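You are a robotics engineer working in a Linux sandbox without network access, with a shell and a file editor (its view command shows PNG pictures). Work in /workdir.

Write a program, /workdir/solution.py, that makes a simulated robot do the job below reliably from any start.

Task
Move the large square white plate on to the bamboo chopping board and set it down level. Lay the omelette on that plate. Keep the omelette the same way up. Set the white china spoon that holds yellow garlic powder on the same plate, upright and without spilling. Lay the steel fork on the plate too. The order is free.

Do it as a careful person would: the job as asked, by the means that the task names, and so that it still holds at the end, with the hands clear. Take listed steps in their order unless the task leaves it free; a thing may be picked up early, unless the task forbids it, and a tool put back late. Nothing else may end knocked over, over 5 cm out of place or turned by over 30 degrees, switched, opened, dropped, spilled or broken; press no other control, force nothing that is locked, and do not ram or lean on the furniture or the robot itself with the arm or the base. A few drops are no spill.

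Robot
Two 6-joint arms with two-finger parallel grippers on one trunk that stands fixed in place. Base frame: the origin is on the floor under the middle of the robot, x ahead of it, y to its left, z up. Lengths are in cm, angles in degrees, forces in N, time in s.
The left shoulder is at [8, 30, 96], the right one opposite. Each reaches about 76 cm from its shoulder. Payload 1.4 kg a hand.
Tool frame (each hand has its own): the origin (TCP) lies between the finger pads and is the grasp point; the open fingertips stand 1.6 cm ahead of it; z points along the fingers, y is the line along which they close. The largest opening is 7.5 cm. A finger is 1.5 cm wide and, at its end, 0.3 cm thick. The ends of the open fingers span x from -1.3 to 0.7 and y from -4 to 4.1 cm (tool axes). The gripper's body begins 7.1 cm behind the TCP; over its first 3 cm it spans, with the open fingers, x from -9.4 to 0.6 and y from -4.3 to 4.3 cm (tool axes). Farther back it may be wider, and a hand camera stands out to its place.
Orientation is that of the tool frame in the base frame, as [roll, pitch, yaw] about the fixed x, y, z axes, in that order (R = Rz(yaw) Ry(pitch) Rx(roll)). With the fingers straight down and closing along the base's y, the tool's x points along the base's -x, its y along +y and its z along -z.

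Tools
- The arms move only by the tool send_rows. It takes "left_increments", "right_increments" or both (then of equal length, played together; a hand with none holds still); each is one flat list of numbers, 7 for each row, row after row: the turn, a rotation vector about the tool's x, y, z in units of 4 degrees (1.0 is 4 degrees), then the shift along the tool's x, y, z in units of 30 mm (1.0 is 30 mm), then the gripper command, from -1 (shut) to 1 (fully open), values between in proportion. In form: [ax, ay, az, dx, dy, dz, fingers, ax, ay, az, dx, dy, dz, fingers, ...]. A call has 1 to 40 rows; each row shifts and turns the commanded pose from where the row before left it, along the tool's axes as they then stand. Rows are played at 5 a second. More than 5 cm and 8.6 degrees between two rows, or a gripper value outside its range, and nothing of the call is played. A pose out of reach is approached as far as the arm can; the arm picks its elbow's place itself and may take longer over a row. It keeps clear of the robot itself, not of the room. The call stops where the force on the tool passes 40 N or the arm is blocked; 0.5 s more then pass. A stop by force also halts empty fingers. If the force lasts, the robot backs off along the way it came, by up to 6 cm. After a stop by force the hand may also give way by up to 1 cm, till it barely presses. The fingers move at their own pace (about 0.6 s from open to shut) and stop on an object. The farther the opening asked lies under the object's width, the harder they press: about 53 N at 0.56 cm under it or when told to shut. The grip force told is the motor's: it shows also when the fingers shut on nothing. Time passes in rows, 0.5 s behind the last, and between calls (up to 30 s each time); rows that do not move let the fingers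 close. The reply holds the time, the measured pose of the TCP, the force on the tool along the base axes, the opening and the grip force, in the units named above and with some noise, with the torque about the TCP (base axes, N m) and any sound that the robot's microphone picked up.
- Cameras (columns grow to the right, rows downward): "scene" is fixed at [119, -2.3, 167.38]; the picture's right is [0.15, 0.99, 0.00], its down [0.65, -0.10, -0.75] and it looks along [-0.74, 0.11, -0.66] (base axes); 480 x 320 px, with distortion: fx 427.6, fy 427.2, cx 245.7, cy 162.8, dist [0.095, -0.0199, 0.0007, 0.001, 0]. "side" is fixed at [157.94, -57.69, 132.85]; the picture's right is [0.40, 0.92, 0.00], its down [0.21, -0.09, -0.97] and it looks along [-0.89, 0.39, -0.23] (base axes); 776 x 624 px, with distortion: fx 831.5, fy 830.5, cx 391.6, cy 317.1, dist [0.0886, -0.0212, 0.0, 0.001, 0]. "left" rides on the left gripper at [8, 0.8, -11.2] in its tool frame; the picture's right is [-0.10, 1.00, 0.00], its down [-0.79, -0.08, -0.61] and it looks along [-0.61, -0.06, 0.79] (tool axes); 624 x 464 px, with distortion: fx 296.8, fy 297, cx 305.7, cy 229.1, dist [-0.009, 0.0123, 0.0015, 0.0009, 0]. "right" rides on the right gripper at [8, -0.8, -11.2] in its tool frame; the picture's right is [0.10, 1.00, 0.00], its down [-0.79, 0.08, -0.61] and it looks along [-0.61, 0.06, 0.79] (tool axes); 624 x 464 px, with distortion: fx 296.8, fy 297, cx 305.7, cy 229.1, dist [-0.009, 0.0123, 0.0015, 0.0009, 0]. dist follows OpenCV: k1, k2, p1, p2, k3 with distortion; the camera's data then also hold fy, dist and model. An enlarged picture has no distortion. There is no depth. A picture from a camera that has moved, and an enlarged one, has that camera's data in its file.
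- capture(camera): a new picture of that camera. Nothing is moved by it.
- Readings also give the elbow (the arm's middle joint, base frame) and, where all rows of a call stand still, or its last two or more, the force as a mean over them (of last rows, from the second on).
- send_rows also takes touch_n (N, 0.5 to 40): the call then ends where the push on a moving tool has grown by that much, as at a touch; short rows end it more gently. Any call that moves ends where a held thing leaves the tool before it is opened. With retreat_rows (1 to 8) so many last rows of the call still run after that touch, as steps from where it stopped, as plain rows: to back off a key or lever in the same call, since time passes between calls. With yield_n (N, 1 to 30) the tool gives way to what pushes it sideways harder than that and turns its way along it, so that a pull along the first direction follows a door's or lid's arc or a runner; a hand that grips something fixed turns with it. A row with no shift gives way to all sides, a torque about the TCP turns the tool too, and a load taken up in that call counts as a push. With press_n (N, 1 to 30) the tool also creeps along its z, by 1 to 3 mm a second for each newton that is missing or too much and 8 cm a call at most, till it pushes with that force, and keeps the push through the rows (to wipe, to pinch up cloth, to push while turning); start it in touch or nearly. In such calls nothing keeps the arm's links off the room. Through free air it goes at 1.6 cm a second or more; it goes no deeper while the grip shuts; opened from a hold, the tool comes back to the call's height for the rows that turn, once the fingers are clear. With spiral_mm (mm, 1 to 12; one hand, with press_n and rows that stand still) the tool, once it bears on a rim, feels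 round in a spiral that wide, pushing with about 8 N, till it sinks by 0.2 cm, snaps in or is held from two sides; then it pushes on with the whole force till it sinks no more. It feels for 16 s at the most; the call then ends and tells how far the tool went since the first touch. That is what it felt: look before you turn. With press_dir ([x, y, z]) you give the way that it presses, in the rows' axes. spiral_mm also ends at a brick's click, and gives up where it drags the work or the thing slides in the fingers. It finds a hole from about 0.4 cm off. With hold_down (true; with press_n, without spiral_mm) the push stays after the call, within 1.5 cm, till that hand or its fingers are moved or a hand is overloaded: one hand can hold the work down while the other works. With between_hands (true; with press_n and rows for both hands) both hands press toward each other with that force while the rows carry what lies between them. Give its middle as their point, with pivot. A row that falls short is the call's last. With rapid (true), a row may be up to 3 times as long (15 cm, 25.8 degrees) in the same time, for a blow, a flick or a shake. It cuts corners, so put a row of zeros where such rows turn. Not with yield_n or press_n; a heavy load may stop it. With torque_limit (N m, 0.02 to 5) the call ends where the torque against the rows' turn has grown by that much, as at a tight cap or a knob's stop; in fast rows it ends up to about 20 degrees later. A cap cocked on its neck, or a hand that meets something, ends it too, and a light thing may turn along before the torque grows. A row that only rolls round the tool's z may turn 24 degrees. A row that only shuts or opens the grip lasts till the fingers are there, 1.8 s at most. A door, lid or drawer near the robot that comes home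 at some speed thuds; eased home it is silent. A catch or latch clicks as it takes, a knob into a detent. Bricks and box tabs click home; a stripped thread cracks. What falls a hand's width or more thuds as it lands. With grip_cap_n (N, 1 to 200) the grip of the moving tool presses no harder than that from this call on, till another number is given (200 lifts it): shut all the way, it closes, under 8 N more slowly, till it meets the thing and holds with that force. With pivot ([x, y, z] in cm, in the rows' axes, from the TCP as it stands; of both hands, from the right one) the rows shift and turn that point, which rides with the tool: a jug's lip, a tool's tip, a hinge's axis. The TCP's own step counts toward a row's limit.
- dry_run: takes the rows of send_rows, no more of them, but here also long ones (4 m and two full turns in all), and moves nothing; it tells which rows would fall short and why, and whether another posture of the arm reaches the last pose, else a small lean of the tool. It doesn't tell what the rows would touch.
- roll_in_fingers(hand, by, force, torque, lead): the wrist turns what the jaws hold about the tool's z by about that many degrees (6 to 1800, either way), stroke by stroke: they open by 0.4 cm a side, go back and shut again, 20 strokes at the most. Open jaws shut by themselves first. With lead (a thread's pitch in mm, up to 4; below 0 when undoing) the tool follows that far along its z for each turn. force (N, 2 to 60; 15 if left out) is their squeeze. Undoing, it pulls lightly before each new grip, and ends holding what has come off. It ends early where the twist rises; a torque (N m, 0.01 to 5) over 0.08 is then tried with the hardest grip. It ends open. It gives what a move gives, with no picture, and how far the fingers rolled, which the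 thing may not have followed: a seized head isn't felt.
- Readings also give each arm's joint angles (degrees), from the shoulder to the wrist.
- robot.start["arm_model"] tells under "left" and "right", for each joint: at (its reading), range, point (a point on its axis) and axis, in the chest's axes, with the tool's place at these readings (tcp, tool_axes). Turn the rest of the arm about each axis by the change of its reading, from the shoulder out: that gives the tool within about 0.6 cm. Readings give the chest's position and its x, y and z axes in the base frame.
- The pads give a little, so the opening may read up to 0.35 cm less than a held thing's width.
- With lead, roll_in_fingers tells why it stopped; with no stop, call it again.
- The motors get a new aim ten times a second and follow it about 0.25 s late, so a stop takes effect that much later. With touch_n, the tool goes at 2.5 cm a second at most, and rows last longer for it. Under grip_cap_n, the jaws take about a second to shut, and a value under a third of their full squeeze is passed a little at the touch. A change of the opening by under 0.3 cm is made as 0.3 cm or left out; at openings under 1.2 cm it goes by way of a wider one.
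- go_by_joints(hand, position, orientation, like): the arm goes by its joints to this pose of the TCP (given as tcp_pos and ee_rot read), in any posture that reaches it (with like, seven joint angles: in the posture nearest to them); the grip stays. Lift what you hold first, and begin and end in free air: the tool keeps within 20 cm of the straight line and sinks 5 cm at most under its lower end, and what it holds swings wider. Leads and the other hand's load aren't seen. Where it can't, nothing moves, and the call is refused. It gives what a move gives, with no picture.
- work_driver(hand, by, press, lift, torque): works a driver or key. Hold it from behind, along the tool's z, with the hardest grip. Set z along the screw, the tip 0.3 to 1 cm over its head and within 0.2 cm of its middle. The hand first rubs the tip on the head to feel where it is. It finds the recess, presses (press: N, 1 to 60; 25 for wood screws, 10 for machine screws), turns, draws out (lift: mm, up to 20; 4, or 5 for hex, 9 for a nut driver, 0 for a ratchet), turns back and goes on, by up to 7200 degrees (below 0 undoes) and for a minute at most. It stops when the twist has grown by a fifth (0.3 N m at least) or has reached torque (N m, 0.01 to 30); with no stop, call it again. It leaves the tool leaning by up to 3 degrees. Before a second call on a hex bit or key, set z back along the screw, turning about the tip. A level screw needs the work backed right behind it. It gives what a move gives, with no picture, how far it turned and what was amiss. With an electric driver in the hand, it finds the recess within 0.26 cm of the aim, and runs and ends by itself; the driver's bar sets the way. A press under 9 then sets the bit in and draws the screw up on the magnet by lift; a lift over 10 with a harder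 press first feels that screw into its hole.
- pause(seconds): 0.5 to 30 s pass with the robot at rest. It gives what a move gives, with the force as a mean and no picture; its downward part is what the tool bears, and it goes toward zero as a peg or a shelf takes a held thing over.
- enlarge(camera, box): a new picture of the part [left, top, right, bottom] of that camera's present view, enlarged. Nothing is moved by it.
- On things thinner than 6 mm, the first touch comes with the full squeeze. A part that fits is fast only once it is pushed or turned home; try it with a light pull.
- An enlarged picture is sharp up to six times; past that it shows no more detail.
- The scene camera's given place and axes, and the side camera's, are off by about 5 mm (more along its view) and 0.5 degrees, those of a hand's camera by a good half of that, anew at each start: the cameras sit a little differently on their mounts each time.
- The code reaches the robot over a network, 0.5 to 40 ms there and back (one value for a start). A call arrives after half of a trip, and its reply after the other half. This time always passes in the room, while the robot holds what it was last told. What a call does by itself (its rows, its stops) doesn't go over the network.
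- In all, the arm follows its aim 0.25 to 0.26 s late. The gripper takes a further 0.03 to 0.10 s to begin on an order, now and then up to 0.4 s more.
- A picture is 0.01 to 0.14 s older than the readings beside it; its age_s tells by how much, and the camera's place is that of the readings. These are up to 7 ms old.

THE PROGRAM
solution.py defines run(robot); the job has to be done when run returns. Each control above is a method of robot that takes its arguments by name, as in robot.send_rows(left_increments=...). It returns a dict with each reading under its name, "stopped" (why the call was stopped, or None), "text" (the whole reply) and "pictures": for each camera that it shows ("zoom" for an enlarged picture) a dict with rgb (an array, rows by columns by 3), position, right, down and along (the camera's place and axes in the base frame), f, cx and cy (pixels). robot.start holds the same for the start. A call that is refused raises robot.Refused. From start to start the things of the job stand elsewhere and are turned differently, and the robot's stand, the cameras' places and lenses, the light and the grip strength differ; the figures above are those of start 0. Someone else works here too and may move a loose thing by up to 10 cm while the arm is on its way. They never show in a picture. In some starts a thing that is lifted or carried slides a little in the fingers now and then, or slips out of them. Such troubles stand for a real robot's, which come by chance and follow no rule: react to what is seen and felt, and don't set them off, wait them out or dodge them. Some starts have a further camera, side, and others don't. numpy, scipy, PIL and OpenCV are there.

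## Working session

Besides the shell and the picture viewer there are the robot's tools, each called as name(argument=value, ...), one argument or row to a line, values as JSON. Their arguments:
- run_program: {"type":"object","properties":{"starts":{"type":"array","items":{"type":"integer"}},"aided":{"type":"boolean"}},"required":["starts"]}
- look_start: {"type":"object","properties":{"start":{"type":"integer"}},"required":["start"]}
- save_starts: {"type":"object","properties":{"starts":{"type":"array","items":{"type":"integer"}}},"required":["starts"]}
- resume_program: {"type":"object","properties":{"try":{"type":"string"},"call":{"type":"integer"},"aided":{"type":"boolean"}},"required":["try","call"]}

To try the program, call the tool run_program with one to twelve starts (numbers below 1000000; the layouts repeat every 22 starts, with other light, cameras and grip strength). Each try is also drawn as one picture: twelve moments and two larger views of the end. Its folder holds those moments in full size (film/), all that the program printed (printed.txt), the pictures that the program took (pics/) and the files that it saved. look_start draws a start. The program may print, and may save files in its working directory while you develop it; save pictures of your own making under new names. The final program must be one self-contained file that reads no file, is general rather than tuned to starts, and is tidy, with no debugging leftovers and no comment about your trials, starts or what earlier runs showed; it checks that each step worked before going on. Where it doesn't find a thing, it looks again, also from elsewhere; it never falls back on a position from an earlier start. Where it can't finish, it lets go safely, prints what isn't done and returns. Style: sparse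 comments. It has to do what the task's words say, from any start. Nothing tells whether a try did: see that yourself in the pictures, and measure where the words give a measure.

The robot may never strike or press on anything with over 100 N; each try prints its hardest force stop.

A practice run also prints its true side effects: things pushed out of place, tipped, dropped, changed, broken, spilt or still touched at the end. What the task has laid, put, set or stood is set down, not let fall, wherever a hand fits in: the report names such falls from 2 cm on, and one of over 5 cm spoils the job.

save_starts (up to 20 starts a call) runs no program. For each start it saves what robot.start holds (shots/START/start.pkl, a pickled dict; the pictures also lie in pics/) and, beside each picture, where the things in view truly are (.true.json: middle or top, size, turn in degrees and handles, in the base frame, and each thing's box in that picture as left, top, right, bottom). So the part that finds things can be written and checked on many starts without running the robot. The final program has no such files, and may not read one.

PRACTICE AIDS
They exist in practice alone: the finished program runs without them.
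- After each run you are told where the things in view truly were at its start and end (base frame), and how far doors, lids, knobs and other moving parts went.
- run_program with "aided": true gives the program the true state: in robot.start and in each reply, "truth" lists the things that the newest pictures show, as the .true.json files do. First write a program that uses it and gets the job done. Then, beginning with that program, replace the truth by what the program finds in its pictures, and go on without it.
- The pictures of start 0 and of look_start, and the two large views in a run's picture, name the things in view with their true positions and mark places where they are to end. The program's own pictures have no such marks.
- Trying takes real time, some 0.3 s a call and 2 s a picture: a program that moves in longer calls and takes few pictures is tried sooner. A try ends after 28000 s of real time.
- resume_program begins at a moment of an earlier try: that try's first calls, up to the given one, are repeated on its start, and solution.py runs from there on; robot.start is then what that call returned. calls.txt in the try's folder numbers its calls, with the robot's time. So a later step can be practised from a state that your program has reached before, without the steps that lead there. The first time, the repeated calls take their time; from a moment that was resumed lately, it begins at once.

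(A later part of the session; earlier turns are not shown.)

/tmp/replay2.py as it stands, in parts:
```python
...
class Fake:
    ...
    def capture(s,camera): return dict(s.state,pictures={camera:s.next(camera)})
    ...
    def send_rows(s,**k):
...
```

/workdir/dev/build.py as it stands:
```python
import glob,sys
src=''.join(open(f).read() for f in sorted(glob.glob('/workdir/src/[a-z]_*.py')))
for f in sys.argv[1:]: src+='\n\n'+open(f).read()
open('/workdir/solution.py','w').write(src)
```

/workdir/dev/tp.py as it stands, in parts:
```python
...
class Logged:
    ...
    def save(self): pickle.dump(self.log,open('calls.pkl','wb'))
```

```bash
cd /workdir && cat src/d_arm.py; cat dev/trace.py; cat dev/shim.py
```

```text
# ---------------------------------------------------------------- one arm

SAG = np.array([0.0, 0.06, -0.06, 0.39, 1.1, 1.1])  # degrees per N m that the motors do not read
GIVE = np.array([0.75, 0.75, 0.75, 5.7, 5.7, 5.7])  # and those that they do read
LINK_WEIGHTS, HAND_MIDDLE = np.array([14.4, 9.6, 4.6, 3.9, 7.4]), [-4.2, 0, -10.5]
SWING_PLAY = 0.14
FRICTION_LAG = np.array([0.17, 0.3, 0.3, 0.25, 0.25, 0.2])
# Joint offsets, shift and tilt of the mount, shift and turn of the camera.
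ERROR_MEAN = [0, 0.15, 0.7, 0, 0, 0, 0, 0, -0.3, 0, -1.05, 0, 0, 0, 0, 0, 0]
ERROR_SPREAD = [1, 0.6, 0.8, 3, 3, 3, 1.6, 1.3, 0.6, 0.6, 0.6, 0.3, 0.3, 0.3, 0.3, 0.3, 0.3]
NO_LOAD = 0.0, np.zeros(3)
TIP_MARKS = np.array([[0.62, -3.93, 1.6], [0.62, 3.93, 1.6]])


class Stopped(Trouble):
    """The robot cut a move short."""


class Slipped(Stopped):
    """It did so because it felt the held thing go."""


def eased(count):
    t = np.arange(1, count + 1) / count
    return t - np.sin(2 * np.pi * t) / (4 * np.pi)


def between(start, end, t):
    return Pose(start.p + t * (end.p - start.p), turn(t * turn_of(end.R @ start.R.T)) @ start.R)


def backed(pose, back, up=0.0):
    return pose.shifted(up * UP - back * pose.R[..., 2])


def apart(a, b):
    return np.linalg.norm(a.p - b.p), np.linalg.norm(turn_of(a.R @ b.R.T))


class Arm:
    """Poses are true ones; joint angles are the motors'."""

    def __init__(self, robot, hand):
        self.robot, self.hand = robot, hand
        self.read(robot.start)
        self.aim, self.bias, self.gap = self.reading, np.zeros(6), FULL_OPENING
        self.mount = self.reading.inverse() @ View(robot.start["pictures"][hand]).given
        self.errors = Fit(ERROR_MEAN, ERROR_SPREAD)
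        self.load = NO_LOAD
        self.calibrated = False

    def read(self, reply):
        self.reply = reply
        self.reading = Pose(np.array(reply[self.hand + "_tcp_pos"], float),
                            Rotation.from_euler("xyz", reply[self.hand + "_ee_rot"], degrees=True).as_matrix())
        self.q = joints(self.hand, self.reading)
        self.opening, self.squeeze = reply[self.hand + "_opening"], reply[self.hand + "_grasp_force"]

    def aim_here(self):
        self.aim, self.bias = self.reading, np.zeros(6)

    def torques(self, q, own):
        bones, tool = skeleton(self.hand, q), forward(self.hand, q)
        swung = rot("z", q[0])
        axes = [UP, swung[:, 1], swung[:, 1], swung[:, 1], (tool.R @ rot("z", -q[5]))[:, 0], tool.R[:, 2]]
        weights = np.r_[own * LINK_WEIGHTS, self.load[0]]
        places = np.vstack([(bones[:-1] + bones[1:]) / 2, bones[-1], tool.carry(np.array([HAND_MIDDLE, self.load[1]]))])
        return np.array([np.cross(weights[first:] @ (places[first:] - bones[pivot]), -UP) @ axis / 100
                         for axis, pivot, first in zip(axes, (0, 0, 1, 2, 3, 3), (0, 0, 1, 2, 4, 4))])

    def sag(self, q):
        return SAG * self.torques(q, 1)

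    def droop(self, q):
        return -GIVE * self.torques(q, 0)

    def footing(self, x):
        tilt = turn([x[9], x[10], 0])
        return Pose(MOUNT[self.hand] + x[6:9] - tilt @ MOUNT[self.hand], tilt)

    def bent(self, q):
        play = -SWING_PLAY * np.sign(joints(self.hand, self.aim)[0] - q[0])
        return q + self.sag(q) + [play, 0, 0, 0, 0, 0]

    def tool_at(self, bent, x):
        return self.footing(x) @ forward(self.hand, bent + x[:6])

    def lens(self, x):
        return Pose(self.mount.p + x[11:14], turn(x[14:17]) @ self.mount.R)

    @property
    def pose(self):
        return self.tool_at(self.bent(self.q), self.errors.x)

    def pose_at(self, q):
        return self.tool_at(q + self.sag(q), self.errors.x)

    def rough_motors(self, poses):
        return joints(self.hand, self.footing(self.errors.x).inverse() @ poses) - self.errors.x[:6]

    def motors(self, pose):
        q = self.rough_motors(pose)
        return q - self.sag(q)

    def room(self, poses):
        """Degrees left to the nearest joint limit."""
        q = self.rough_motors(poses)
        return np.minimum(slack(q), slack(q + self.errors.x[:6]) + 1)

    def bodies(self):
        bones = skeleton(self.hand, self.q)
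        cube = box_points(*[(-5, 5)] * 3)
        links = [np.vstack([a + cube, b + cube]) for a, b in zip(bones[:-1], bones[1:])]
        stalk = np.vstack([box_points((-2, 8), (-1.5, 1.5), (-13.5, -11.5))])
        return links + [self.pose.carry(part) for part in hand_parts(self.opening) + [stalk]]

    def look(self):
        view = photo(self.robot, self.hand)
        view.bent = self.bent(joints(self.hand, view.given @ self.mount.inverse()))
        self.place_view(view)
        tool = view.pose @ self.lens(self.errors.x).inverse()
        view.hide([tool.carry(part) for part in hand_parts(self.opening)[:4]], 5 if self.calibrated else 10)
        return view

    def place_view(self, view):
        view.pose = self.tool_at(view.bent, self.errors.x) @ self.lens(self.errors.x)

    def learn_board(self, view, board):
        return self.errors.add_outline(view, lambda x: (self.tool_at(view.bent, x) @ self.lens(x), board))

    def learn_fingertips(self, views):
        """The open fingers are what stays dark in all the views."""
        view, grey, tips = views[0], np.max([v.grey for v in views], 0), []
        for guess in view.project(TIP_MARKS, self.mount):
            x, y = np.meshgrid(guess[0] + np.arange(-22, 22, 0.25), guess[1] + np.arange(-22, 28, 0.25))
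            window = sample(grey, np.dstack([x, y]))
            labels, _ = ndimage.label(window < (np.percentile(window, 3) + np.percentile(window, 70)) / 2)
            finger = labels == np.bincount(labels[-1], labels[-1] > 0).argmax()
            if not labels[-1].any() or finger[0].any():
                return
            top = y[finger].min()
            tips.append([x[finger & (y < top + 2)].mean(), top])
        self.errors.add(lambda x: np.repeat(view.project(TIP_MARKS, self.lens(x)) - tips, 12, 0).ravel())

    def rows(self, aims):
        steps = [a.inverse() @ b for a, b in zip([self.aim] + aims, aims)]
        fingers = 2 * self.gap / FULL_OPENING - 1
        return {self.hand + "_increments":
                [float(v) for step in steps for v in (*turn_of(step.R) / 4, *step.p / 3, fingers)]}

    def can_follow(self, path):
        aims = [forward(self.hand, path[k]) for k in np.unique(np.linspace(0, len(path) - 1, 30).astype(int))]
        try:
            return "every row is in reach" in self.robot.dry_run(**self.rows(aims))["text"]
        except self.robot.Refused:
            return False

    def play(self, path, rest=1, **options):
        """Sends the motors through these joint angles."""
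        aims = [self.aim]
        for q in path:
            start, goal = aims[-1], forward(self.hand, q)
            distance, angle = apart(start, goal)
            count = int(max(distance / 4.5, angle / 8)) + 1
            aims += [between(start, goal, (k + 1) / count) for k in range(count)]
        aims = aims[1:] + aims[-1:] * rest
        while aims:
            now, aims = aims[:40], aims[40:]
            self.read(self.robot.send_rows(**self.rows(now), **options))
            self.aim = now[-1]
            if self.reply["stopped"] or "out of reach" in self.reply["text"]:
                self.aim_here()
                why = self.reply["stopped"] or "out of reach"
                raise Slipped(why) if "left the tool" in why else Stopped(why)

    def follow(self, path, free=True, **options):
        """Like play, but ahead of the joints' friction and lag, which it learns in free air."""
        path = np.array(path)
        moving = np.clip((path - np.vstack([[self.q] * 3, path])[:len(path)]) / 0.2, -1, 1)
        self.play([q + FRICTION_LAG * m + self.bias + self.droop(q) for q, m in zip(path, moving)], **options)
        if free:
            self.bias = np.clip(self.bias + 0.8 * np.abs(moving[-1]) * (path[-1] - self.q), -4, 4)

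    def trace(self, poses, exactly=True, **options):
        path = np.array([self.motors(pose) for pose in poses])
        if exactly and slack(path).min() < min(slack(self.q), 0) - 0.5:
            raise Trouble("the way is out of reach")
        self.follow(path.clip(*JOINT_RANGE.T), **options)

    def glide(self, goal, pace=1.5, **options):
        """Straight to the goal, at about pace cm a row."""
        start = self.pose
        distance, angle = apart(start, goal)
        self.trace([between(start, goal, t) for t in eased(int(max(distance, angle / 2.5) / pace) + 2)], **options)

    def settle(self, goal, within=0.3, tries=3):
        for _ in range(tries):
            distance, angle = apart(self.pose, goal)
            if distance < within and angle < 8 * within:
                break
            self.follow([self.motors(goal)])

    def lower(self, goal):
        """The last of the way down, gently and far enough."""
        self.glide(backed(goal, 0, 0.7), 0.6)
        self.glide(goal, 0.25, free=False)
        short = self.pose.p[2] - goal.p[2]
        if short > 0.15:
            self.play([joints(self.hand, self.aim.shifted(-min(short, 0.4) * UP))])

    def grip(self, gap, force=None, rest=1):
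        """Moves the fingers all the way, even if a soft thing shifts between them."""
        self.gap = float(np.clip(gap, 0, FULL_OPENING))
        for _ in range(3):
            with contextlib.suppress(Slipped):
                return self.play([], rest, **({"grip_cap_n": force} if force else {}))
import functools
def fmt(v):
    if isinstance(v,Pose):
        return f"({v.p[0]:.2f} {v.p[1]:.2f} {v.p[2]:.2f} y{v.yaw:.0f})" if v.p.ndim==1 else 'poses'
    if isinstance(v,Shape): return v.name
    if isinstance(v,Arm): return v.hand
    if isinstance(v,Plan): return f"plan m={v.merit:.2f} lean={np.degrees(np.arcsin(-v.hold.R[2,0])):.0f} bank={np.degrees(np.arcsin(v.hold.R[2,1])):.0f} hold={fmt(v.hold)} place={fmt(v.place)}"
    if isinstance(v,float): return f"{v:.2f}"
    if isinstance(v,tuple): return ' '.join(fmt(a) for a in v)
    if isinstance(v,(str,int,type(None))): return str(v)
    return '.'
DEV={'views':[],'finds':[]}
def traced(owner,name,extra=None):
    f=owner[name] if isinstance(owner,dict) else getattr(owner,name)
    def g(*a,**k):
        try: r=f(*a,**k)
        except Exception as e:
            print(f"#{DEV['robot'].n} {name} {fmt(a)} !! {type(e).__name__} {e}"); raise
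        print(f"#{DEV['robot'].n} {name} {fmt(a) if not extra else extra(r,*a,**k)}"+('' if extra or r is None else ' -> '+fmt(r)))
        return r
    if isinstance(owner,dict): owner[name]=g
    else: setattr(owner,name,g)
def miss(arm,goal):
    return f"miss {arm.pose.p-goal.p} {turn_of(arm.pose.R@goal.R.T).round(1)} z={arm.pose.p[2]:.2f} bias {arm.bias} F={arm.reply[arm.hand+'_wrist_force']} o={arm.opening}"
def found(r,shape,views,ground,low,high,expected=None):
    T=DEV['robot'].truth; s=''
    ids=[]
    for v in views:
        if not hasattr(v,'id'): v.id=len(DEV['views']); DEV['views'].append(dump_view(v))
        ids.append(v.id)
    t=None
    if T:
        P=truth_poses(list(T.values())); job=DEV['job']
        if 'board' in job.room and 'G' not in DEV and shape.name!='board' and len(job.room)>2:
            G=job.room['board']@P['board'].inverse()
            DEV['G']=G if abs(wrap(G.yaw))<90 else job.room['board']@flat_pose(0,0,0,180)@P['board'].inverse()
        if shape.name in P:
            t=DEV.get('G',flat_pose(0,0,0,0))@P[shape.name]; s=f" off {r[0].p-t.p} {wrap(r[0].yaw-t.yaw,shape.period):.0f}"
    DEV['finds'].append(dict(name=shape.name,ids=ids,low=low,high=high,pose=tuple(r[0]),score=r[1],truth=t and tuple(t),expected=expected and tuple(expected),held=bool(DEV['job'].hold),room={k:tuple(v) for k,v in DEV['job'].room.items()},n=DEV['robot'].n))
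    return f"{shape.name} {len(views)}v {fmt(r[0])} score {r[1]:.2f}{s}"
traced(globals(),'find',found)
for n in ('laying_plan',): traced(globals(),n)
for n in ('move_plate','plate_plan','lay','seek','survey','let_go','look_round','next_thing','close_in','board_is_there','plate_has_moved'): traced(Job,n)
traced(Arm,'lower',lambda r,a,g:miss(a,g))
traced(Job,'aim',lambda r,j,n,h:fmt(j.room[n]))
traced(Job,'look_at_hold',lambda r,j,v:fmt(j.hold))
traced(Job,'calibrate',lambda r,job,a:f"{a.hand} {a.errors.x} {[round(float(np.median(np.abs(f(a.errors.x)))),2) for f in a.errors.terms]} t={a.reply['time']}")
traced(Job,'travel',lambda r,job,a,g,*x:miss(a,g))
traced(Arm,'glide',lambda r,a,g,*x,**k:miss(a,g))
traced(Arm,'settle',lambda r,a,g,*x,**k:miss(a,g))
traced(Arm,'grip',lambda r,a,*x,**k:f"{x} o={a.opening} f={a.reply[a.hand+'_grasp_force']} z={a.pose.p[2]:.2f}")
_init=Job.__init__
def init(self,robot): DEV['job']=self; _init(self,robot)
Job.__init__=init
_run=globals().get('run') or (lambda robot: Job(robot).work())
def run(robot):
    DEV['robot']=robot=Logged(robot); t=time.time()
    try:
        with open('trace.txt','w',buffering=1) as f, contextlib.redirect_stdout(f): _run(robot)
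    finally:
        L=open('trace.txt').read().split('\n')
        print('\n'.join(l[:110] for l in L if ('!!' in l and 'close_in' not in l) or l.startswith(('Not done','   #')))[-250:])
        robot.save(); pickle.dump({k:DEV[k] for k in ('views','finds')},open('views.pkl','wb')); print('real',round(time.time()-t))
_run_s=run
def run(robot):
    pics=robot.start.setdefault('pictures',{})
    for c in('scene','left','right'):
        if c not in pics: pics[c]=robot.capture(camera=c)['pictures'][c]
    _run_s(robot)
```

```bash
cd /workdir && python3 dev/build.py dev/tp.py dev/trace.py && cat dev/tp.py | head -60
```

```text
import pickle,time
np.set_printoptions(precision=2,suppress=True,linewidth=200)
def truth_poses(things):
    t={x['name']:x for x in things}; o={}
    if 'bamboo chopping board' in t: b=t['bamboo chopping board']; o['board']=flat_pose(*b['centre'][:2],b['foot_top_z'][0],b['yaw'])
    if 'square dinner plate' in t: b=t['square dinner plate']; o['plate']=flat_pose(*b['centre'][:2],b['foot_top_z'][0],b['yaw'])
    if 'fork' in t: b=t['fork']; o['fork']=flat_pose(*b['centre'][:2],b['foot_top_z'][0],b['yaw'])
    if 'china garlic spoon' in t: b=t['china garlic spoon']; o['spoon']=flat_pose(*b['centre'][:2],b['foot_top_z'][0],b['yaw'])@flat_pose(1.8,0,0,0)
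    if 'omelette' in t:
        b=t['omelette']; c=np.array(b['corners']); d=c[0]-c[2]; o['omelette']=flat_pose(*b['centre'][:2],b['top_z']-2.3,np.degrees(np.arctan2(d[1],d[0])))
    return o
def dump_view(v):
    return dict(f=v.f,centre=v.centre,p=v.pose.p,R=v.pose.R,rgb=v.rgb.round().astype(np.uint8),free=v.free>0.99,cast=v.cast,plate=v.plate and tuple(v.plate))
def load_view(d):
    v=View.__new__(View); v.f=d['f']; v.centre=d['centre']; v.pose=v.given=Pose(d['p'],d['R']); v.rgb=d['rgb'].astype(np.float32); v.free=d['free'].astype(np.float32)
    v.grey=v.rgb.mean(2); v.yellow=yellowness(v.rgb); v.cast=d['cast']; v.plate=d.get('plate') and Pose(*d['plate']); return v
class Logged:
    def __init__(self,robot):
        self.r=robot; self.start=robot.start; self.Refused=robot.Refused; self.log=[]; self.n=0; self.truth={}; self.note(robot.start)
    def note(self,r):
        for t in r.get('truth') or []:
            o=self.truth.get(t['name']); self.truth[t['name']]=t
            if o and t['name'] in('square dinner plate','fork','china garlic spoon','omelette','bamboo chopping board','kitchen scale') and (o['centre'],o.get('tilt'),o.get('yaw'))!=(t['centre'],t.get('tilt'),t.get('yaw')):
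                print('      TRUE #%d'%self.n,t['name'],t['centre'],'yaw',t.get('yaw'),'tilt',t.get('tilt'))
    def __getattr__(self,name):
        f=getattr(self.r,name)
        def call(**k):
            r=f(**k); self.n+=1; self.note(r)
            self.log.append((name,k,{a:b for a,b in r.items() if a not in('pictures','truth')}))
            t=r.get('text','')
            if name=='send_rows' and (r.get('stopped') or 'short' in t or 'reach' in t): print('   #%d'%self.n,r.get('stopped'),'|',' '.join(l for l in t.split('\n') if not l.startswith(('left_','right_','chest','time')))[:400])
            return r
        return call
    def save(self): pickle.dump(self.log,open('calls.pkl','wb'))
```

run_program(
  starts=[562,569,559],
  aided=true,
)

```text
start 562: the program ran to its end; ended at 288 s after 159 calls; force stops 0; side effects: none; picture: runs/076_start562/film.png
truly, at the start (base frame, cm): square dinner plate middle [50.0, -22.0, 93.1], turned -90.0 degrees; chopping board top [50.7, 0.5, 91.7], turned 0.0 degrees; omelette middle [46.5, 23.0, 91.0]; china garlic spoon middle [56.9, 20.2, 91.4], turned -170.0 degrees; fork middle [43.2, 34.4, 91.1], turned 64.0 degrees; kitchen scale tare button middle [39.4, -27.5, 91.9], slid to -0.0 (shut 0.0, open 0.2); bamboo chopping board middle [49.0, 3.0, 90.9], turned 0.0 degrees; kitchen scale middle [48.0, -22.0, 90.9], turned -90.0 degrees
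truly, at the end (base frame, cm): square dinner plate middle [48.9, 1.5, 93.0], turned -91.0 degrees; chopping board top [50.7, 0.5, 91.7], turned 0.0 degrees; omelette middle [45.9, -1.3, 93.5]; china garlic spoon middle [53.3, 5.3, 93.9], turned 149.0 degrees; fork middle [49.1, 2.9, 94.0], turned -38.0 degrees; kitchen scale tare button middle [39.4, -27.5, 91.9], slid to -0.0 (shut 0.0, open 0.2); kitchen scale middle [48.0, -22.0, 90.9], turned -90.0 degrees
truly, parts that move: kitchen scale tare button slides from 0 (shut) to 2 (open) mm: -0 at the start, -0 to -0 on the way, -0 at the end; top right island drawer slides from 0 (shut) to 475 (open) mm: 0 at the start, 0 to 0 on the way, 0 at the end; second right island drawer slides from 0 (shut) to 475 (open) mm: 0 at the start, 0 to 0 on the way, 0 at the end; island cupboard door turns from 0 (shut) to 108 (open) degrees: 0 at the start, 0 to 0 on the way, 0 at the end

real 597

start 569: the program ran to its end; ended at 278 s after 158 calls; force stops 0; side effects: none; picture: runs/076_start569/film.png
truly, at the start (base frame, cm): square dinner plate middle [50.0, -12.0, 93.1], turned -90.0 degrees; chopping board top [50.7, 10.5, 91.7], turned 0.0 degrees; omelette middle [46.5, 33.0, 91.0]; china garlic spoon middle [54.8, 28.7, 91.4], turned 168.0 degrees; fork middle [43.4, 39.2, 91.1], turned -180.0 degrees; bamboo chopping board middle [49.0, 13.0, 90.9], turned 0.0 degrees; kitchen scale tare button middle [39.4, -17.5, 91.9], slid to -0.0 (shut 0.0, open 0.2); kitchen scale middle [48.0, -12.0, 90.9], turned -90.0 degrees
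truly, at the end (base frame, cm): square dinner plate middle [49.5, 11.4, 93.0], turned -90.0 degrees; chopping board top [50.7, 10.5, 91.7], turned 0.0 degrees; omelette middle [48.5, 7.3, 93.5]; china garlic spoon middle [52.8, 16.0, 93.9], turned 162.0 degrees; fork middle [50.1, 12.7, 94.1], turned 158.0 degrees; bamboo chopping board middle [49.0, 13.0, 90.9], turned 0.0 degrees
truly, parts that move: kitchen scale tare button slides from 0 (shut) to 2 (open) mm: -0 at the start, -0 to -0 on the way, -0 at the end; top right island drawer slides from 0 (shut) to 475 (open) mm: 0 at the start, 0 to 0 on the way, 0 at the end; second right island drawer slides from 0 (shut) to 475 (open) mm: 0 at the start, 0 to 0 on the way, 0 at the end; island cupboard door turns from 0 (shut) to 108 (open) degrees: 0 at the start, 0 to 0 on the way, 0 at the end

real 578

start 559: the program ran to its end; ended at 297 s after 159 calls; force stops 0; side effects: none; picture: runs/076_start559/film.png
truly, at the start (base frame, cm): square dinner plate middle [50.0, -12.0, 93.1], turned -90.0 degrees; chopping board top [50.7, 10.5, 91.7], turned 0.0 degrees; omelette middle [46.5, 33.0, 91.0]; china garlic spoon middle [56.4, 43.0, 91.4], turned 178.0 degrees; fork middle [42.7, 47.6, 91.1], turned -74.0 degrees; bamboo chopping board middle [49.0, 13.0, 90.9], turned 0.0 degrees; kitchen scale tare button middle [39.4, -17.5, 91.9], slid to -0.0 (shut 0.0, open 0.2); kitchen scale middle [48.0, -12.0, 90.9], turned -90.0 degrees
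truly, at the end (base frame, cm): square dinner plate middle [49.9, 11.5, 93.0], turned -90.0 degrees; chopping board top [50.7, 10.5, 91.7], turned 0.0 degrees; omelette middle [48.9, 7.4, 93.5]; china garlic spoon middle [52.8, 16.1, 93.9], turned 159.0 degrees; fork middle [50.2, 12.5, 94.1], turned 160.0 degrees; kitchen scale tare button middle [39.4, -17.5, 91.9], slid to -0.0 (shut 0.0, open 0.2); bamboo chopping board middle [49.0, 13.0, 90.9], turned 0.0 degrees; kitchen scale middle [48.0, -12.0, 90.9], turned -90.0 degrees
truly, parts that move: kitchen scale tare button slides from 0 (shut) to 2 (open) mm: -0 at the start, -0 to -0 on the way, -0 at the end; top right island drawer slides from 0 (shut) to 475 (open) mm: 0 at the start, 0 to 0 on the way, 0 at the end; second right island drawer slides from 0 (shut) to 475 (open) mm: 0 at the start, 0 to 0 on the way, 0 at the end; island cupboard door turns from 0 (shut) to 108 (open) degrees: 0 at the start, 0 to 0 on the way, 0 at the end

real 615
```

```bash
cd /workdir && cat > solution.py <<'E'
def run(robot):
    s=robot.start
    print(s.get('stopped'),'|',' '.join(l for l in s['text'].split('\n') if not l.startswith(('right_','chest','left_joint','left_elbow')))[:500])
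    for c in ('scene','left'):
        r=robot.capture(camera=c)
    for t in r.get('truth') or []:
        if t['name']=='fork': print({k:t.get(k) for k in ('centre','yaw','tilt','foot_top_z')})
E
sed -n '108,122p;136,150p;162,177p' runs/074_start562/calls.txt | tr '\n' ';'
```

```text
108 206.9 s enlarge;109 213.7 s send_rows;110 215.1 s send_rows;111 217.8 s send_rows;112 217.8 s capture;113 217.9 s enlarge;114 223.9 s send_rows;115 224.9 s send_rows;116 228.6 s send_rows;117 230.1 s send_rows;118 231.7 s send_rows;119 233.4 s send_rows;120 234.9 s send_rows;121 234.9 s dry_run;122 238.1 s send_rows;136 281.0 s send_rows;137 282.5 s send_rows;138 282.5 s capture;139 282.6 s enlarge;140 290.0 s send_rows;141 291.4 s send_rows;142 294.3 s send_rows;143 294.3 s capture;144 294.4 s enlarge;145 300.7 s send_rows;146 303.1 s send_rows;147 304.6 s send_rows;148 306.2 s send_rows;149 307.9 s send_rows;150 309.4 s send_rows;162 333.8 s dry_run;163 337.1 s send_rows;164 337.1 s capture;165 337.2 s enlarge;166 346.2 s send_rows;167 347.8 s send_rows;168 347.8 s capture;169 347.9 s enlarge;170 355.7 s send_rows;171 357.0 s send_rows;172 359.8 s send_rows;173 359.8 s capture;174 359.9 s enlarge;175 365.8 s send_rows;176 368.1 s send_rows;177 369.6 s send_rows;
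```

resume_program(
  try="074_start562",
  call=114,
  aided=true,
)

```text
start 562: the program ran to its end; ended at 224 s after 2 calls; force stops 0; side effects: fork is still touched; picture: runs/077_start562/film.png
truly, at the start (base frame, cm): square dinner plate middle [50.0, -22.0, 93.1], turned -90.0 degrees; chopping board top [50.7, 0.5, 91.7], turned 0.0 degrees; omelette middle [46.5, 23.0, 91.0]; china garlic spoon middle [56.9, 20.2, 91.4], turned -170.0 degrees; fork middle [43.2, 34.4, 91.1], turned 64.0 degrees; kitchen scale tare button middle [39.4, -27.5, 91.9], slid to -0.0 (shut 0.0, open 0.2); bamboo chopping board middle [49.0, 3.0, 90.9], turned 0.0 degrees; kitchen scale middle [48.0, -22.0, 90.9], turned -90.0 degrees
truly, at the end (base frame, cm): square dinner plate middle [48.9, 1.6, 93.0], turned -90.0 degrees; chopping board top [50.7, 0.5, 91.7], turned 0.0 degrees; omelette middle [45.9, -1.2, 93.6]; china garlic spoon middle [56.9, 20.2, 91.4], turned -170.0 degrees; fork middle [42.9, 34.5, 91.8], turned 62.0 degrees; kitchen scale tare button middle [39.4, -27.5, 91.9], slid to -0.0 (shut 0.0, open 0.2); bamboo chopping board middle [49.0, 3.0, 90.9], turned 0.0 degrees; china salt spoon middle [73.5, 36.9, 91.6], turned -57.0 degrees; mushroom slice middle [75.4, 44.8, 94.8], turned 162.0 degrees; mushroom slice middle [75.9, 43.6, 95.5], turned -180.0 degrees; mushroom slice middle [76.7, 43.4, 96.2], turned -27.0 degrees; mushroom slice middle [75.8, 46.9, 95.3], turned -144.0 degrees; mushroom slice middle [76.6, 47.5, 95.9], turned 174.0 degrees; glass mushroom bowl middle [77.7, 45.1, 93.0], turned -90.0 degrees; mushroom slice middle [78.4, 42.9, 95.2], turned -15.0 degrees; kitchen scale middle [48.0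, -22.0, 90.9], turned -90.0 degrees
truly, parts that move: kitchen scale tare button slides from 0 (shut) to 2 (open) mm: -0 at the start, -0 to -0 on the way, -0 at the end; top right island drawer slides from 0 (shut) to 475 (open) mm: 0 at the start, 0 to 0 on the way, 0 at the end; second right island drawer slides from 0 (shut) to 475 (open) mm: 0 at the start, 0 to 0 on the way, 0 at the end; island cupboard door turns from 0 (shut) to 108 (open) degrees: 0 at the start, 0 to 0 on the way, 0 at the end
None | time: 223.9 left_tcp_pos: [42.22, 33.03, 93.03] left_ee_rot: [-178.5, 24.2, -117.7] left_wrist_force: [0.3, -0.1, -2.5] left_ft_torque: [-0.04, -0.05, 0.02] left_opening: 0.67 left_grasp_force: 45.5 left joints allow a turn about the tool's z of: [180.0, -60.0]
{'centre': [42.9, 34.5, 91.8], 'yaw': 62.0, 'tilt': 1, 'foot_top_z': [90.7, 92.9]}
```

resume_program(
  try="074_start562",
  call=116,
  aided=true,
)

```text
start 562: the program ran to its end; ended at 229 s after 2 calls; force stops 0; side effects: none; picture: runs/078_start562/film.png
truly, at the start (base frame, cm): square dinner plate middle [50.0, -22.0, 93.1], turned -90.0 degrees; chopping board top [50.7, 0.5, 91.7], turned 0.0 degrees; omelette middle [46.5, 23.0, 91.0]; china garlic spoon middle [56.9, 20.2, 91.4], turned -170.0 degrees; fork middle [43.2, 34.4, 91.1], turned 64.0 degrees; kitchen scale tare button middle [39.4, -27.5, 91.9], slid to -0.0 (shut 0.0, open 0.2); bamboo chopping board middle [49.0, 3.0, 90.9], turned 0.0 degrees; kitchen scale middle [48.0, -22.0, 90.9], turned -90.0 degrees
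truly, at the end (base frame, cm): square dinner plate middle [48.9, 1.6, 93.0], turned -90.0 degrees; chopping board top [50.7, 0.5, 91.7], turned 0.0 degrees; omelette middle [45.9, -1.2, 93.6]; china garlic spoon middle [56.9, 20.2, 91.4], turned -170.0 degrees; fork middle [44.0, 28.7, 91.1], turned 51.0 degrees; bamboo chopping board middle [49.0, 3.0, 90.9], turned 0.0 degrees; kitchen scale tare button middle [39.4, -27.5, 91.9], slid to -0.0 (shut 0.0, open 0.2); china salt spoon middle [73.5, 36.9, 91.6], turned -57.0 degrees; glass mushroom bowl middle [77.7, 45.1, 93.0], turned -90.0 degrees; kitchen scale middle [48.0, -22.0, 90.9], turned -90.0 degrees; flat woven place mat middle [82.9, 20.2, 90.1], its own corners [[62.0, 37.5, 90.1], [74.6, -5.7, 90.1], [103.6, 2.8, 90.1], [91.0, 46.0, 90.1]], 100% lying open
truly, parts that move: kitchen scale tare button slides from 0 (shut) to 2 (open) mm: -0 at the start, -0 to -0 on the way, -0 at the end
stopped in row 14 (left hand): the held thing left the tool; the commanded pose is now the measured one | time: 228.6 left_tcp_pos: [43.41, 25.89, 93.79] left_ee_rot: [-177.4, 25.1, -140.2] left_wrist_force: [0.7, -0.3, 0.1] left_ft_torque: [-0.02, 0.0, 0.0] left_opening: 0.05 left_grasp_force: 0.1 left joints allow a turn about the tool's z of: [170.0, -70.0] stopped in row 14 (left hand): the held thing left the tool; the commanded pose is now the measured one
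{'centre': [44.0, 28.7, 91.1], 'yaw': 51.0, 'tilt': 0, 'foot_top_z': [90.0, 92.2]}
```

```bash
cd /workdir && python3 - <<'E'
from PIL import Image, ImageDraw
import glob
fs=['runs/074_start562/pics/%s'%n for n in ('137_zoom.png','171_zoom.png','204_zoom.png','271_zoom.png','136_left.png','170_left.png','203_left.png','270_left.png')]
W=Image.new('RGB',(1600,760))
for k,f in enumerate(fs):
    im=Image.open(f).convert('RGB')
    if 'left' in f: im=im.crop((220,120,420,320))
    im=im.resize((400,int(400*im.height/im.width)),Image.LANCZOS)
    ImageDraw.Draw(im).text((4,4),f.split('/')[-1],fill='red')
    W.paste(im,(400*(k%4),360*(k//4)))
W.save('/tmp/seq.png')
E
grep -n "fork" runs/076_start562/trace.txt | cut -c1-200 | tail -22; grep -n "lower\|grip" runs/076_start562/trace.txt | cut -c1-220 | tail -16
```

```text
60:#63 laying_plan . left fork -> plan m=-0.12 lean=25 bank=0 hold=(-0.84 0.00 1.89 y180) place=(49.60 1.48 93.64 y-34)
67:#68 find fork 2v (43.36 33.56 90.03 y64) score 0.28 off [ 0.13 -0.28  0.03] 0
108:#94 find fork 1v (43.76 33.64 90.03 y65) score 0.33 off [ 0.53 -0.2   0.03] 1
113:#96 laying_plan . left fork -> plan m=-0.52 lean=25 bank=0 hold=(-0.84 0.00 1.89 y-180) place=(50.06 2.21 93.66 y-34)
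114:#96 next_thing . -> fork
116:#97 laying_plan . left fork -> plan m=-0.52 lean=25 bank=0 hold=(-0.84 0.00 1.89 y-180) place=(50.06 2.21 93.66 y-34)
118:#101 find fork 2v (43.60 33.80 90.03 y66) score 0.34 off [ 0.37 -0.04  0.03] 2
119:#101 close_in . fork -> plan m=-0.52 lean=25 bank=0 hold=(-0.84 0.00 1.89 y-180) place=(50.06 2.21 93.66 y-34)
123:#105 find fork 2v (43.60 33.72 90.03 y66) score 0.31 off [ 0.37 -0.12  0.03] 2
128:      TRUE #108 fork [43.0, 34.5, 91.1] yaw 62.0 tilt 1
130:#110 find fork 2v (43.36 33.88 90.09 y64) score 0.32 off [ 0.33 -0.06  0.09] 1
132:      TRUE #111 fork [42.8, 34.5, 91.9] yaw 62.0 tilt 0
134:      TRUE #112 fork [49.4, 4.0, 97.5] yaw -33.0 tilt 3
135:      TRUE #113 fork [49.5, 3.3, 97.6] yaw -35.0 tilt 3
138:#115 find fork 2v (50.30 2.53 96.63 y-32) score 0.16 off [ 0.63 -0.23  0.63] 3
140:      TRUE #116 fork [49.2, 2.9, 97.7] yaw -38.0 tilt 4
142:      TRUE #117 fork [49.2, 2.9, 94.6] yaw -38.0 tilt 5
144:      TRUE #118 fork [49.2, 3.0, 94.3] yaw -38.0 tilt 4
147:      TRUE #119 fork [49.1, 2.9, 94.0] yaw -38.0 tilt 5
151:#121 lay . fork
155:#126 find fork 1v (50.22 2.37 93.32 y-38) score 0.28 off [0.95 0.01 1.12] -0
201:#157 find fork 1v (50.14 2.37 93.30 y-39) score 0.31 off [0.87 0.01 1.1 ] -1
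78:#75 grip (3.9, 6) o=3.77 f=1.7 z=91.57
86:#80 grip (3.5,) o=3.38 f=1.5 z=95.54
98:#86 lower miss [ 0.15  0.12 -0.07] [0.1 0.  0.2] z=95.12 bias [ 0.   -0.43 -0.29 -0.04 -0.06  0.06] F=[5.1, -3.5, 0.5] o=3.38
100:#87 grip (6.6000000000000005,) o=6.6 f=0.0 z=95.10
115:#97 grip (7.5,) o=7.49 f=0.1 z=105.22
120:#102 grip (3.0,) o=2.88 f=0.1 z=97.69
127:#107 lower miss [ 0.02 -0.07  0.  ] [ 0.  -0.1 -0.1] z=91.96 bias [ 0.09 -0.47  0.16 -0.2  -0.    0.23] F=[3.6, -0.1, 0.4] o=2.88
129:#108 grip (0, 30) o=0.67 f=34.6 z=91.96
146:#118 lower miss [-0.08  0.   -0.19] [ 0.3  0.3 -0.2] z=95.32 bias [ 0.12 -0.72  0.04 -0.3   0.2   0.04] F=[5.2, -3.2, 1.1] o=0.67
148:#119 grip (1.7000000000000002,) o=1.68 f=0.0 z=95.36
161:#129 grip (7.5,) o=7.49 f=0.1 z=105.49
166:#134 grip (6.0,) o=6.02 f=0.0 z=97.74
173:#139 lower miss [-0.04 -0.15 -0.17] [ 0.2  0.4 -0.1] z=91.76 bias [ 0.16 -0.6   0.53 -0.51  0.04  0.11] F=[4.8, -0.6, 0.7] o=6.02
175:#140 grip (0, 15) o=3.94 f=12.3 z=91.89
191:#149 lower miss [-0.07  0.2  -0.26] [0.  0.1 0.3] z=94.98 bias [-0.01 -0.83  0.65 -0.41 -0.09 -0.1 ] F=[4.8, -2.7, 2.0] o=3.94
194:#150 grip (5.0,) o=5.04 f=0.1 z=95.00
```

View /tmp/seq.png

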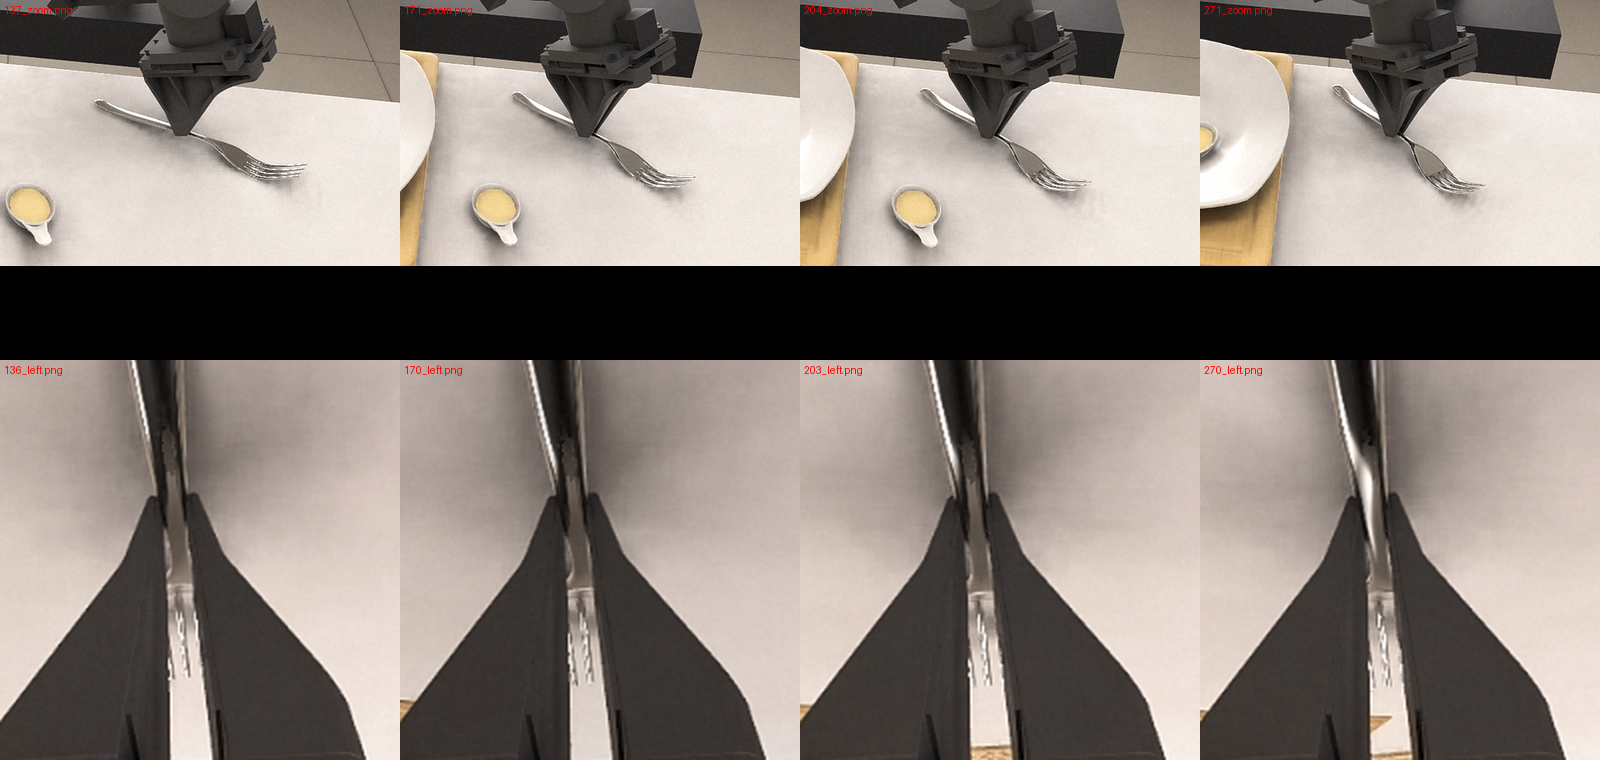

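```bash
cd /workdir && cat > solution.py <<'E'
import numpy as np
from scipy.spatial.transform import Rotation
def run(robot):
    def show(tag,s):
        r=robot.capture(camera='left')
        R=Rotation.from_euler('xyz',r['left_ee_rot'],degrees=True).as_matrix()
        for t in r.get('truth') or []:
            if t['name']=='fork': print(tag,s.get('stopped'),r['time'],r['left_opening'],r['left_grasp_force'],t['centre'],t['yaw'],t['tilt'],((np.array(t['centre'])-r['left_tcp_pos'])@R).round(2))
        return R
    R=show('start',robot.start)
    def move(d,n):
        v=np.array(d)@R/3/n
        return robot.send_rows(left_increments=[0,0,0,*map(float,v),-1]*n)
    R=show('up',move([0,0,1.0],3))
    for k in range(2): R=show('wait',robot.pause(seconds=10))
    for k in range(8):
        s=move([0,-3 if k%4<2 else 3,0],4); R=show('side',s)
        if s['stopped']: break
E
```

```text
(no output)
```

resume_program(
  try="074_start562",
  call=114,
  aided=true,
)

```text
start 562: the program crashed; ended at 224 s after 1 calls; force stops 0; side effects: fork is still touched; picture: runs/079_start562/film.png
truly, at the start (base frame, cm): square dinner plate middle [50.0, -22.0, 93.1], turned -90.0 degrees; chopping board top [50.7, 0.5, 91.7], turned 0.0 degrees; omelette middle [46.5, 23.0, 91.0]; china garlic spoon middle [56.9, 20.2, 91.4], turned -170.0 degrees; fork middle [43.2, 34.4, 91.1], turned 64.0 degrees; kitchen scale tare button middle [39.4, -27.5, 91.9], slid to -0.0 (shut 0.0, open 0.2); bamboo chopping board middle [49.0, 3.0, 90.9], turned 0.0 degrees; kitchen scale middle [48.0, -22.0, 90.9], turned -90.0 degrees
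truly, at the end (base frame, cm): square dinner plate middle [48.9, 1.6, 93.0], turned -90.0 degrees; chopping board top [50.7, 0.5, 91.7], turned 0.0 degrees; omelette middle [45.9, -1.2, 93.6]; china garlic spoon middle [56.9, 20.2, 91.4], turned -170.0 degrees; fork middle [42.9, 34.5, 91.8], turned 62.0 degrees; kitchen scale tare button middle [39.4, -27.5, 91.9], slid to -0.0 (shut 0.0, open 0.2); bamboo chopping board middle [49.0, 3.0, 90.9], turned 0.0 degrees; china salt spoon middle [73.5, 36.9, 91.6], turned -57.0 degrees; mushroom slice middle [75.4, 44.8, 94.8], turned 162.0 degrees; mushroom slice middle [75.9, 43.6, 95.5], turned -180.0 degrees; mushroom slice middle [76.7, 43.4, 96.2], turned -27.0 degrees; mushroom slice middle [75.8, 46.9, 95.3], turned -144.0 degrees; mushroom slice middle [76.6, 47.5, 95.9], turned 174.0 degrees; glass mushroom bowl middle [77.7, 45.1, 93.0], turned -90.0 degrees; mushroom slice middle [78.4, 42.9, 95.2], turned -15.0 degrees; kitchen scale middle [48.0, -22.0, 90.9], turned -90.0 degrees
truly, parts that move: kitchen scale tare button slides from 0 (shut) to 2 (open) mm: -0 at the start, -0 to -0 on the way, -0 at the end
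Traceback (most recent call last):
  File "solution.py", line 10, in run
    R=show('start',robot.start)
  File "solution.py", line 6, in show
    R=Rotation.from_euler('xyz',r['left_ee_rot'],degrees=True).as_matrix()
                                ~^^^^^^^^^^^^^^^
KeyError: 'left_ee_rot'
```

```bash
cd /workdir && sed -i "s/r\['left_ee_rot'\]/s['left_ee_rot']/; s/r\['time'\],r\['left_opening'\],r\['left_grasp_force'\]/s['time'],s['left_opening'],s['left_grasp_force']/; s/r\['left_tcp_pos'\]/s['left_tcp_pos']/" solution.py && cat solution.py | sed -n 4,9p
```

```text
    def show(tag,s):
        r=robot.capture(camera='left')
        R=Rotation.from_euler('xyz',s['left_ee_rot'],degrees=True).as_matrix()
        for t in r.get('truth') or []:
            if t['name']=='fork': print(tag,s.get('stopped'),s['time'],s['left_opening'],s['left_grasp_force'],t['centre'],t['yaw'],t['tilt'],((np.array(t['centre'])-s['left_tcp_pos'])@R).round(2))
        return R
```

resume_program(
  try="074_start562",
  call=114,
  aided=true,
)

```text
start 562: the program ran to its end; ended at 250 s after 11 calls; force stops 0; side effects: none; picture: runs/080_start562/film.png
truly, at the start (base frame, cm): square dinner plate middle [50.0, -22.0, 93.1], turned -90.0 degrees; chopping board top [50.7, 0.5, 91.7], turned 0.0 degrees; omelette middle [46.5, 23.0, 91.0]; china garlic spoon middle [56.9, 20.2, 91.4], turned -170.0 degrees; fork middle [43.2, 34.4, 91.1], turned 64.0 degrees; kitchen scale tare button middle [39.4, -27.5, 91.9], slid to -0.0 (shut 0.0, open 0.2); bamboo chopping board middle [49.0, 3.0, 90.9], turned 0.0 degrees; kitchen scale middle [48.0, -22.0, 90.9], turned -90.0 degrees
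truly, at the end (base frame, cm): square dinner plate middle [48.9, 1.6, 93.0], turned -90.0 degrees; chopping board top [50.7, 0.5, 91.7], turned 0.0 degrees; omelette middle [45.9, -1.2, 93.6]; china garlic spoon middle [56.9, 20.2, 91.4], turned -170.0 degrees; fork middle [42.7, 28.7, 91.1], turned 62.0 degrees; bamboo chopping board middle [49.0, 3.0, 90.9], turned 0.0 degrees; kitchen scale tare button middle [39.4, -27.5, 91.9], slid to -0.0 (shut 0.0, open 0.2); china salt spoon middle [73.5, 36.9, 91.6], turned -57.0 degrees; mushroom slice middle [75.9, 43.6, 95.5], turned -180.0 degrees; mushroom slice middle [76.7, 43.4, 96.2], turned -27.0 degrees; mushroom slice middle [75.8, 46.9, 95.3], turned -144.0 degrees; mushroom slice middle [78.4, 42.9, 95.2], turned -15.0 degrees; kitchen scale middle [48.0, -22.0, 90.9], turned -90.0 degrees; glass mushroom bowl middle [77.7, 45.1, 93.0], turned -90.0 degrees; mushroom slice middle [76.6, 47.5, 95.9], turned 174.0 degrees; flat woven place mat middle [82.9, 20.2, 90.1], its own corners [[62.0, 37.5, 90.1], [74.6, -5.7, 90.1], [103.6, 2.8, 90.1], [91.0, 46.0, 90.1]], 100% lying open
truly, parts that move: kitchen scale tare button slides from 0 (shut) to 2 (open) mm: -0 at the start, -0 to -0 on the way, -0 at the end
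start None 223.9 0.67 45.5 [42.9, 34.5, 91.8] 62.0 1 [-0.97  0.13  1.78]
up None 225.1 0.67 45.8 [42.8, 34.5, 92.8] 62.0 1 [-0.96  0.16  1.8 ]
wait None 235.7 0.67 45.5 [42.8, 34.4, 93.0] 62.0 1 [-0.9   0.16  1.73]
wait None 246.2 0.67 46.2 [42.9, 34.4, 93.1] 62.0 1 [-0.96  0.12  1.75]
side None 247.6 0.67 45.3 [42.9, 31.5, 93.3] 62.0 0 [-0.99  0.11  1.77]
side stopped in row 4 (left hand): the held thing left the tool; the commanded pose is now the measured one 249.5 0.02 0.1 [42.7, 28.7, 91.1] 62.0 0 [0.01 0.55 4.04]
```

```bash
cd /workdir && python3 dev/build.py && cmp solution.py /tmp/final_f.py && echo same
```

```text
same
```

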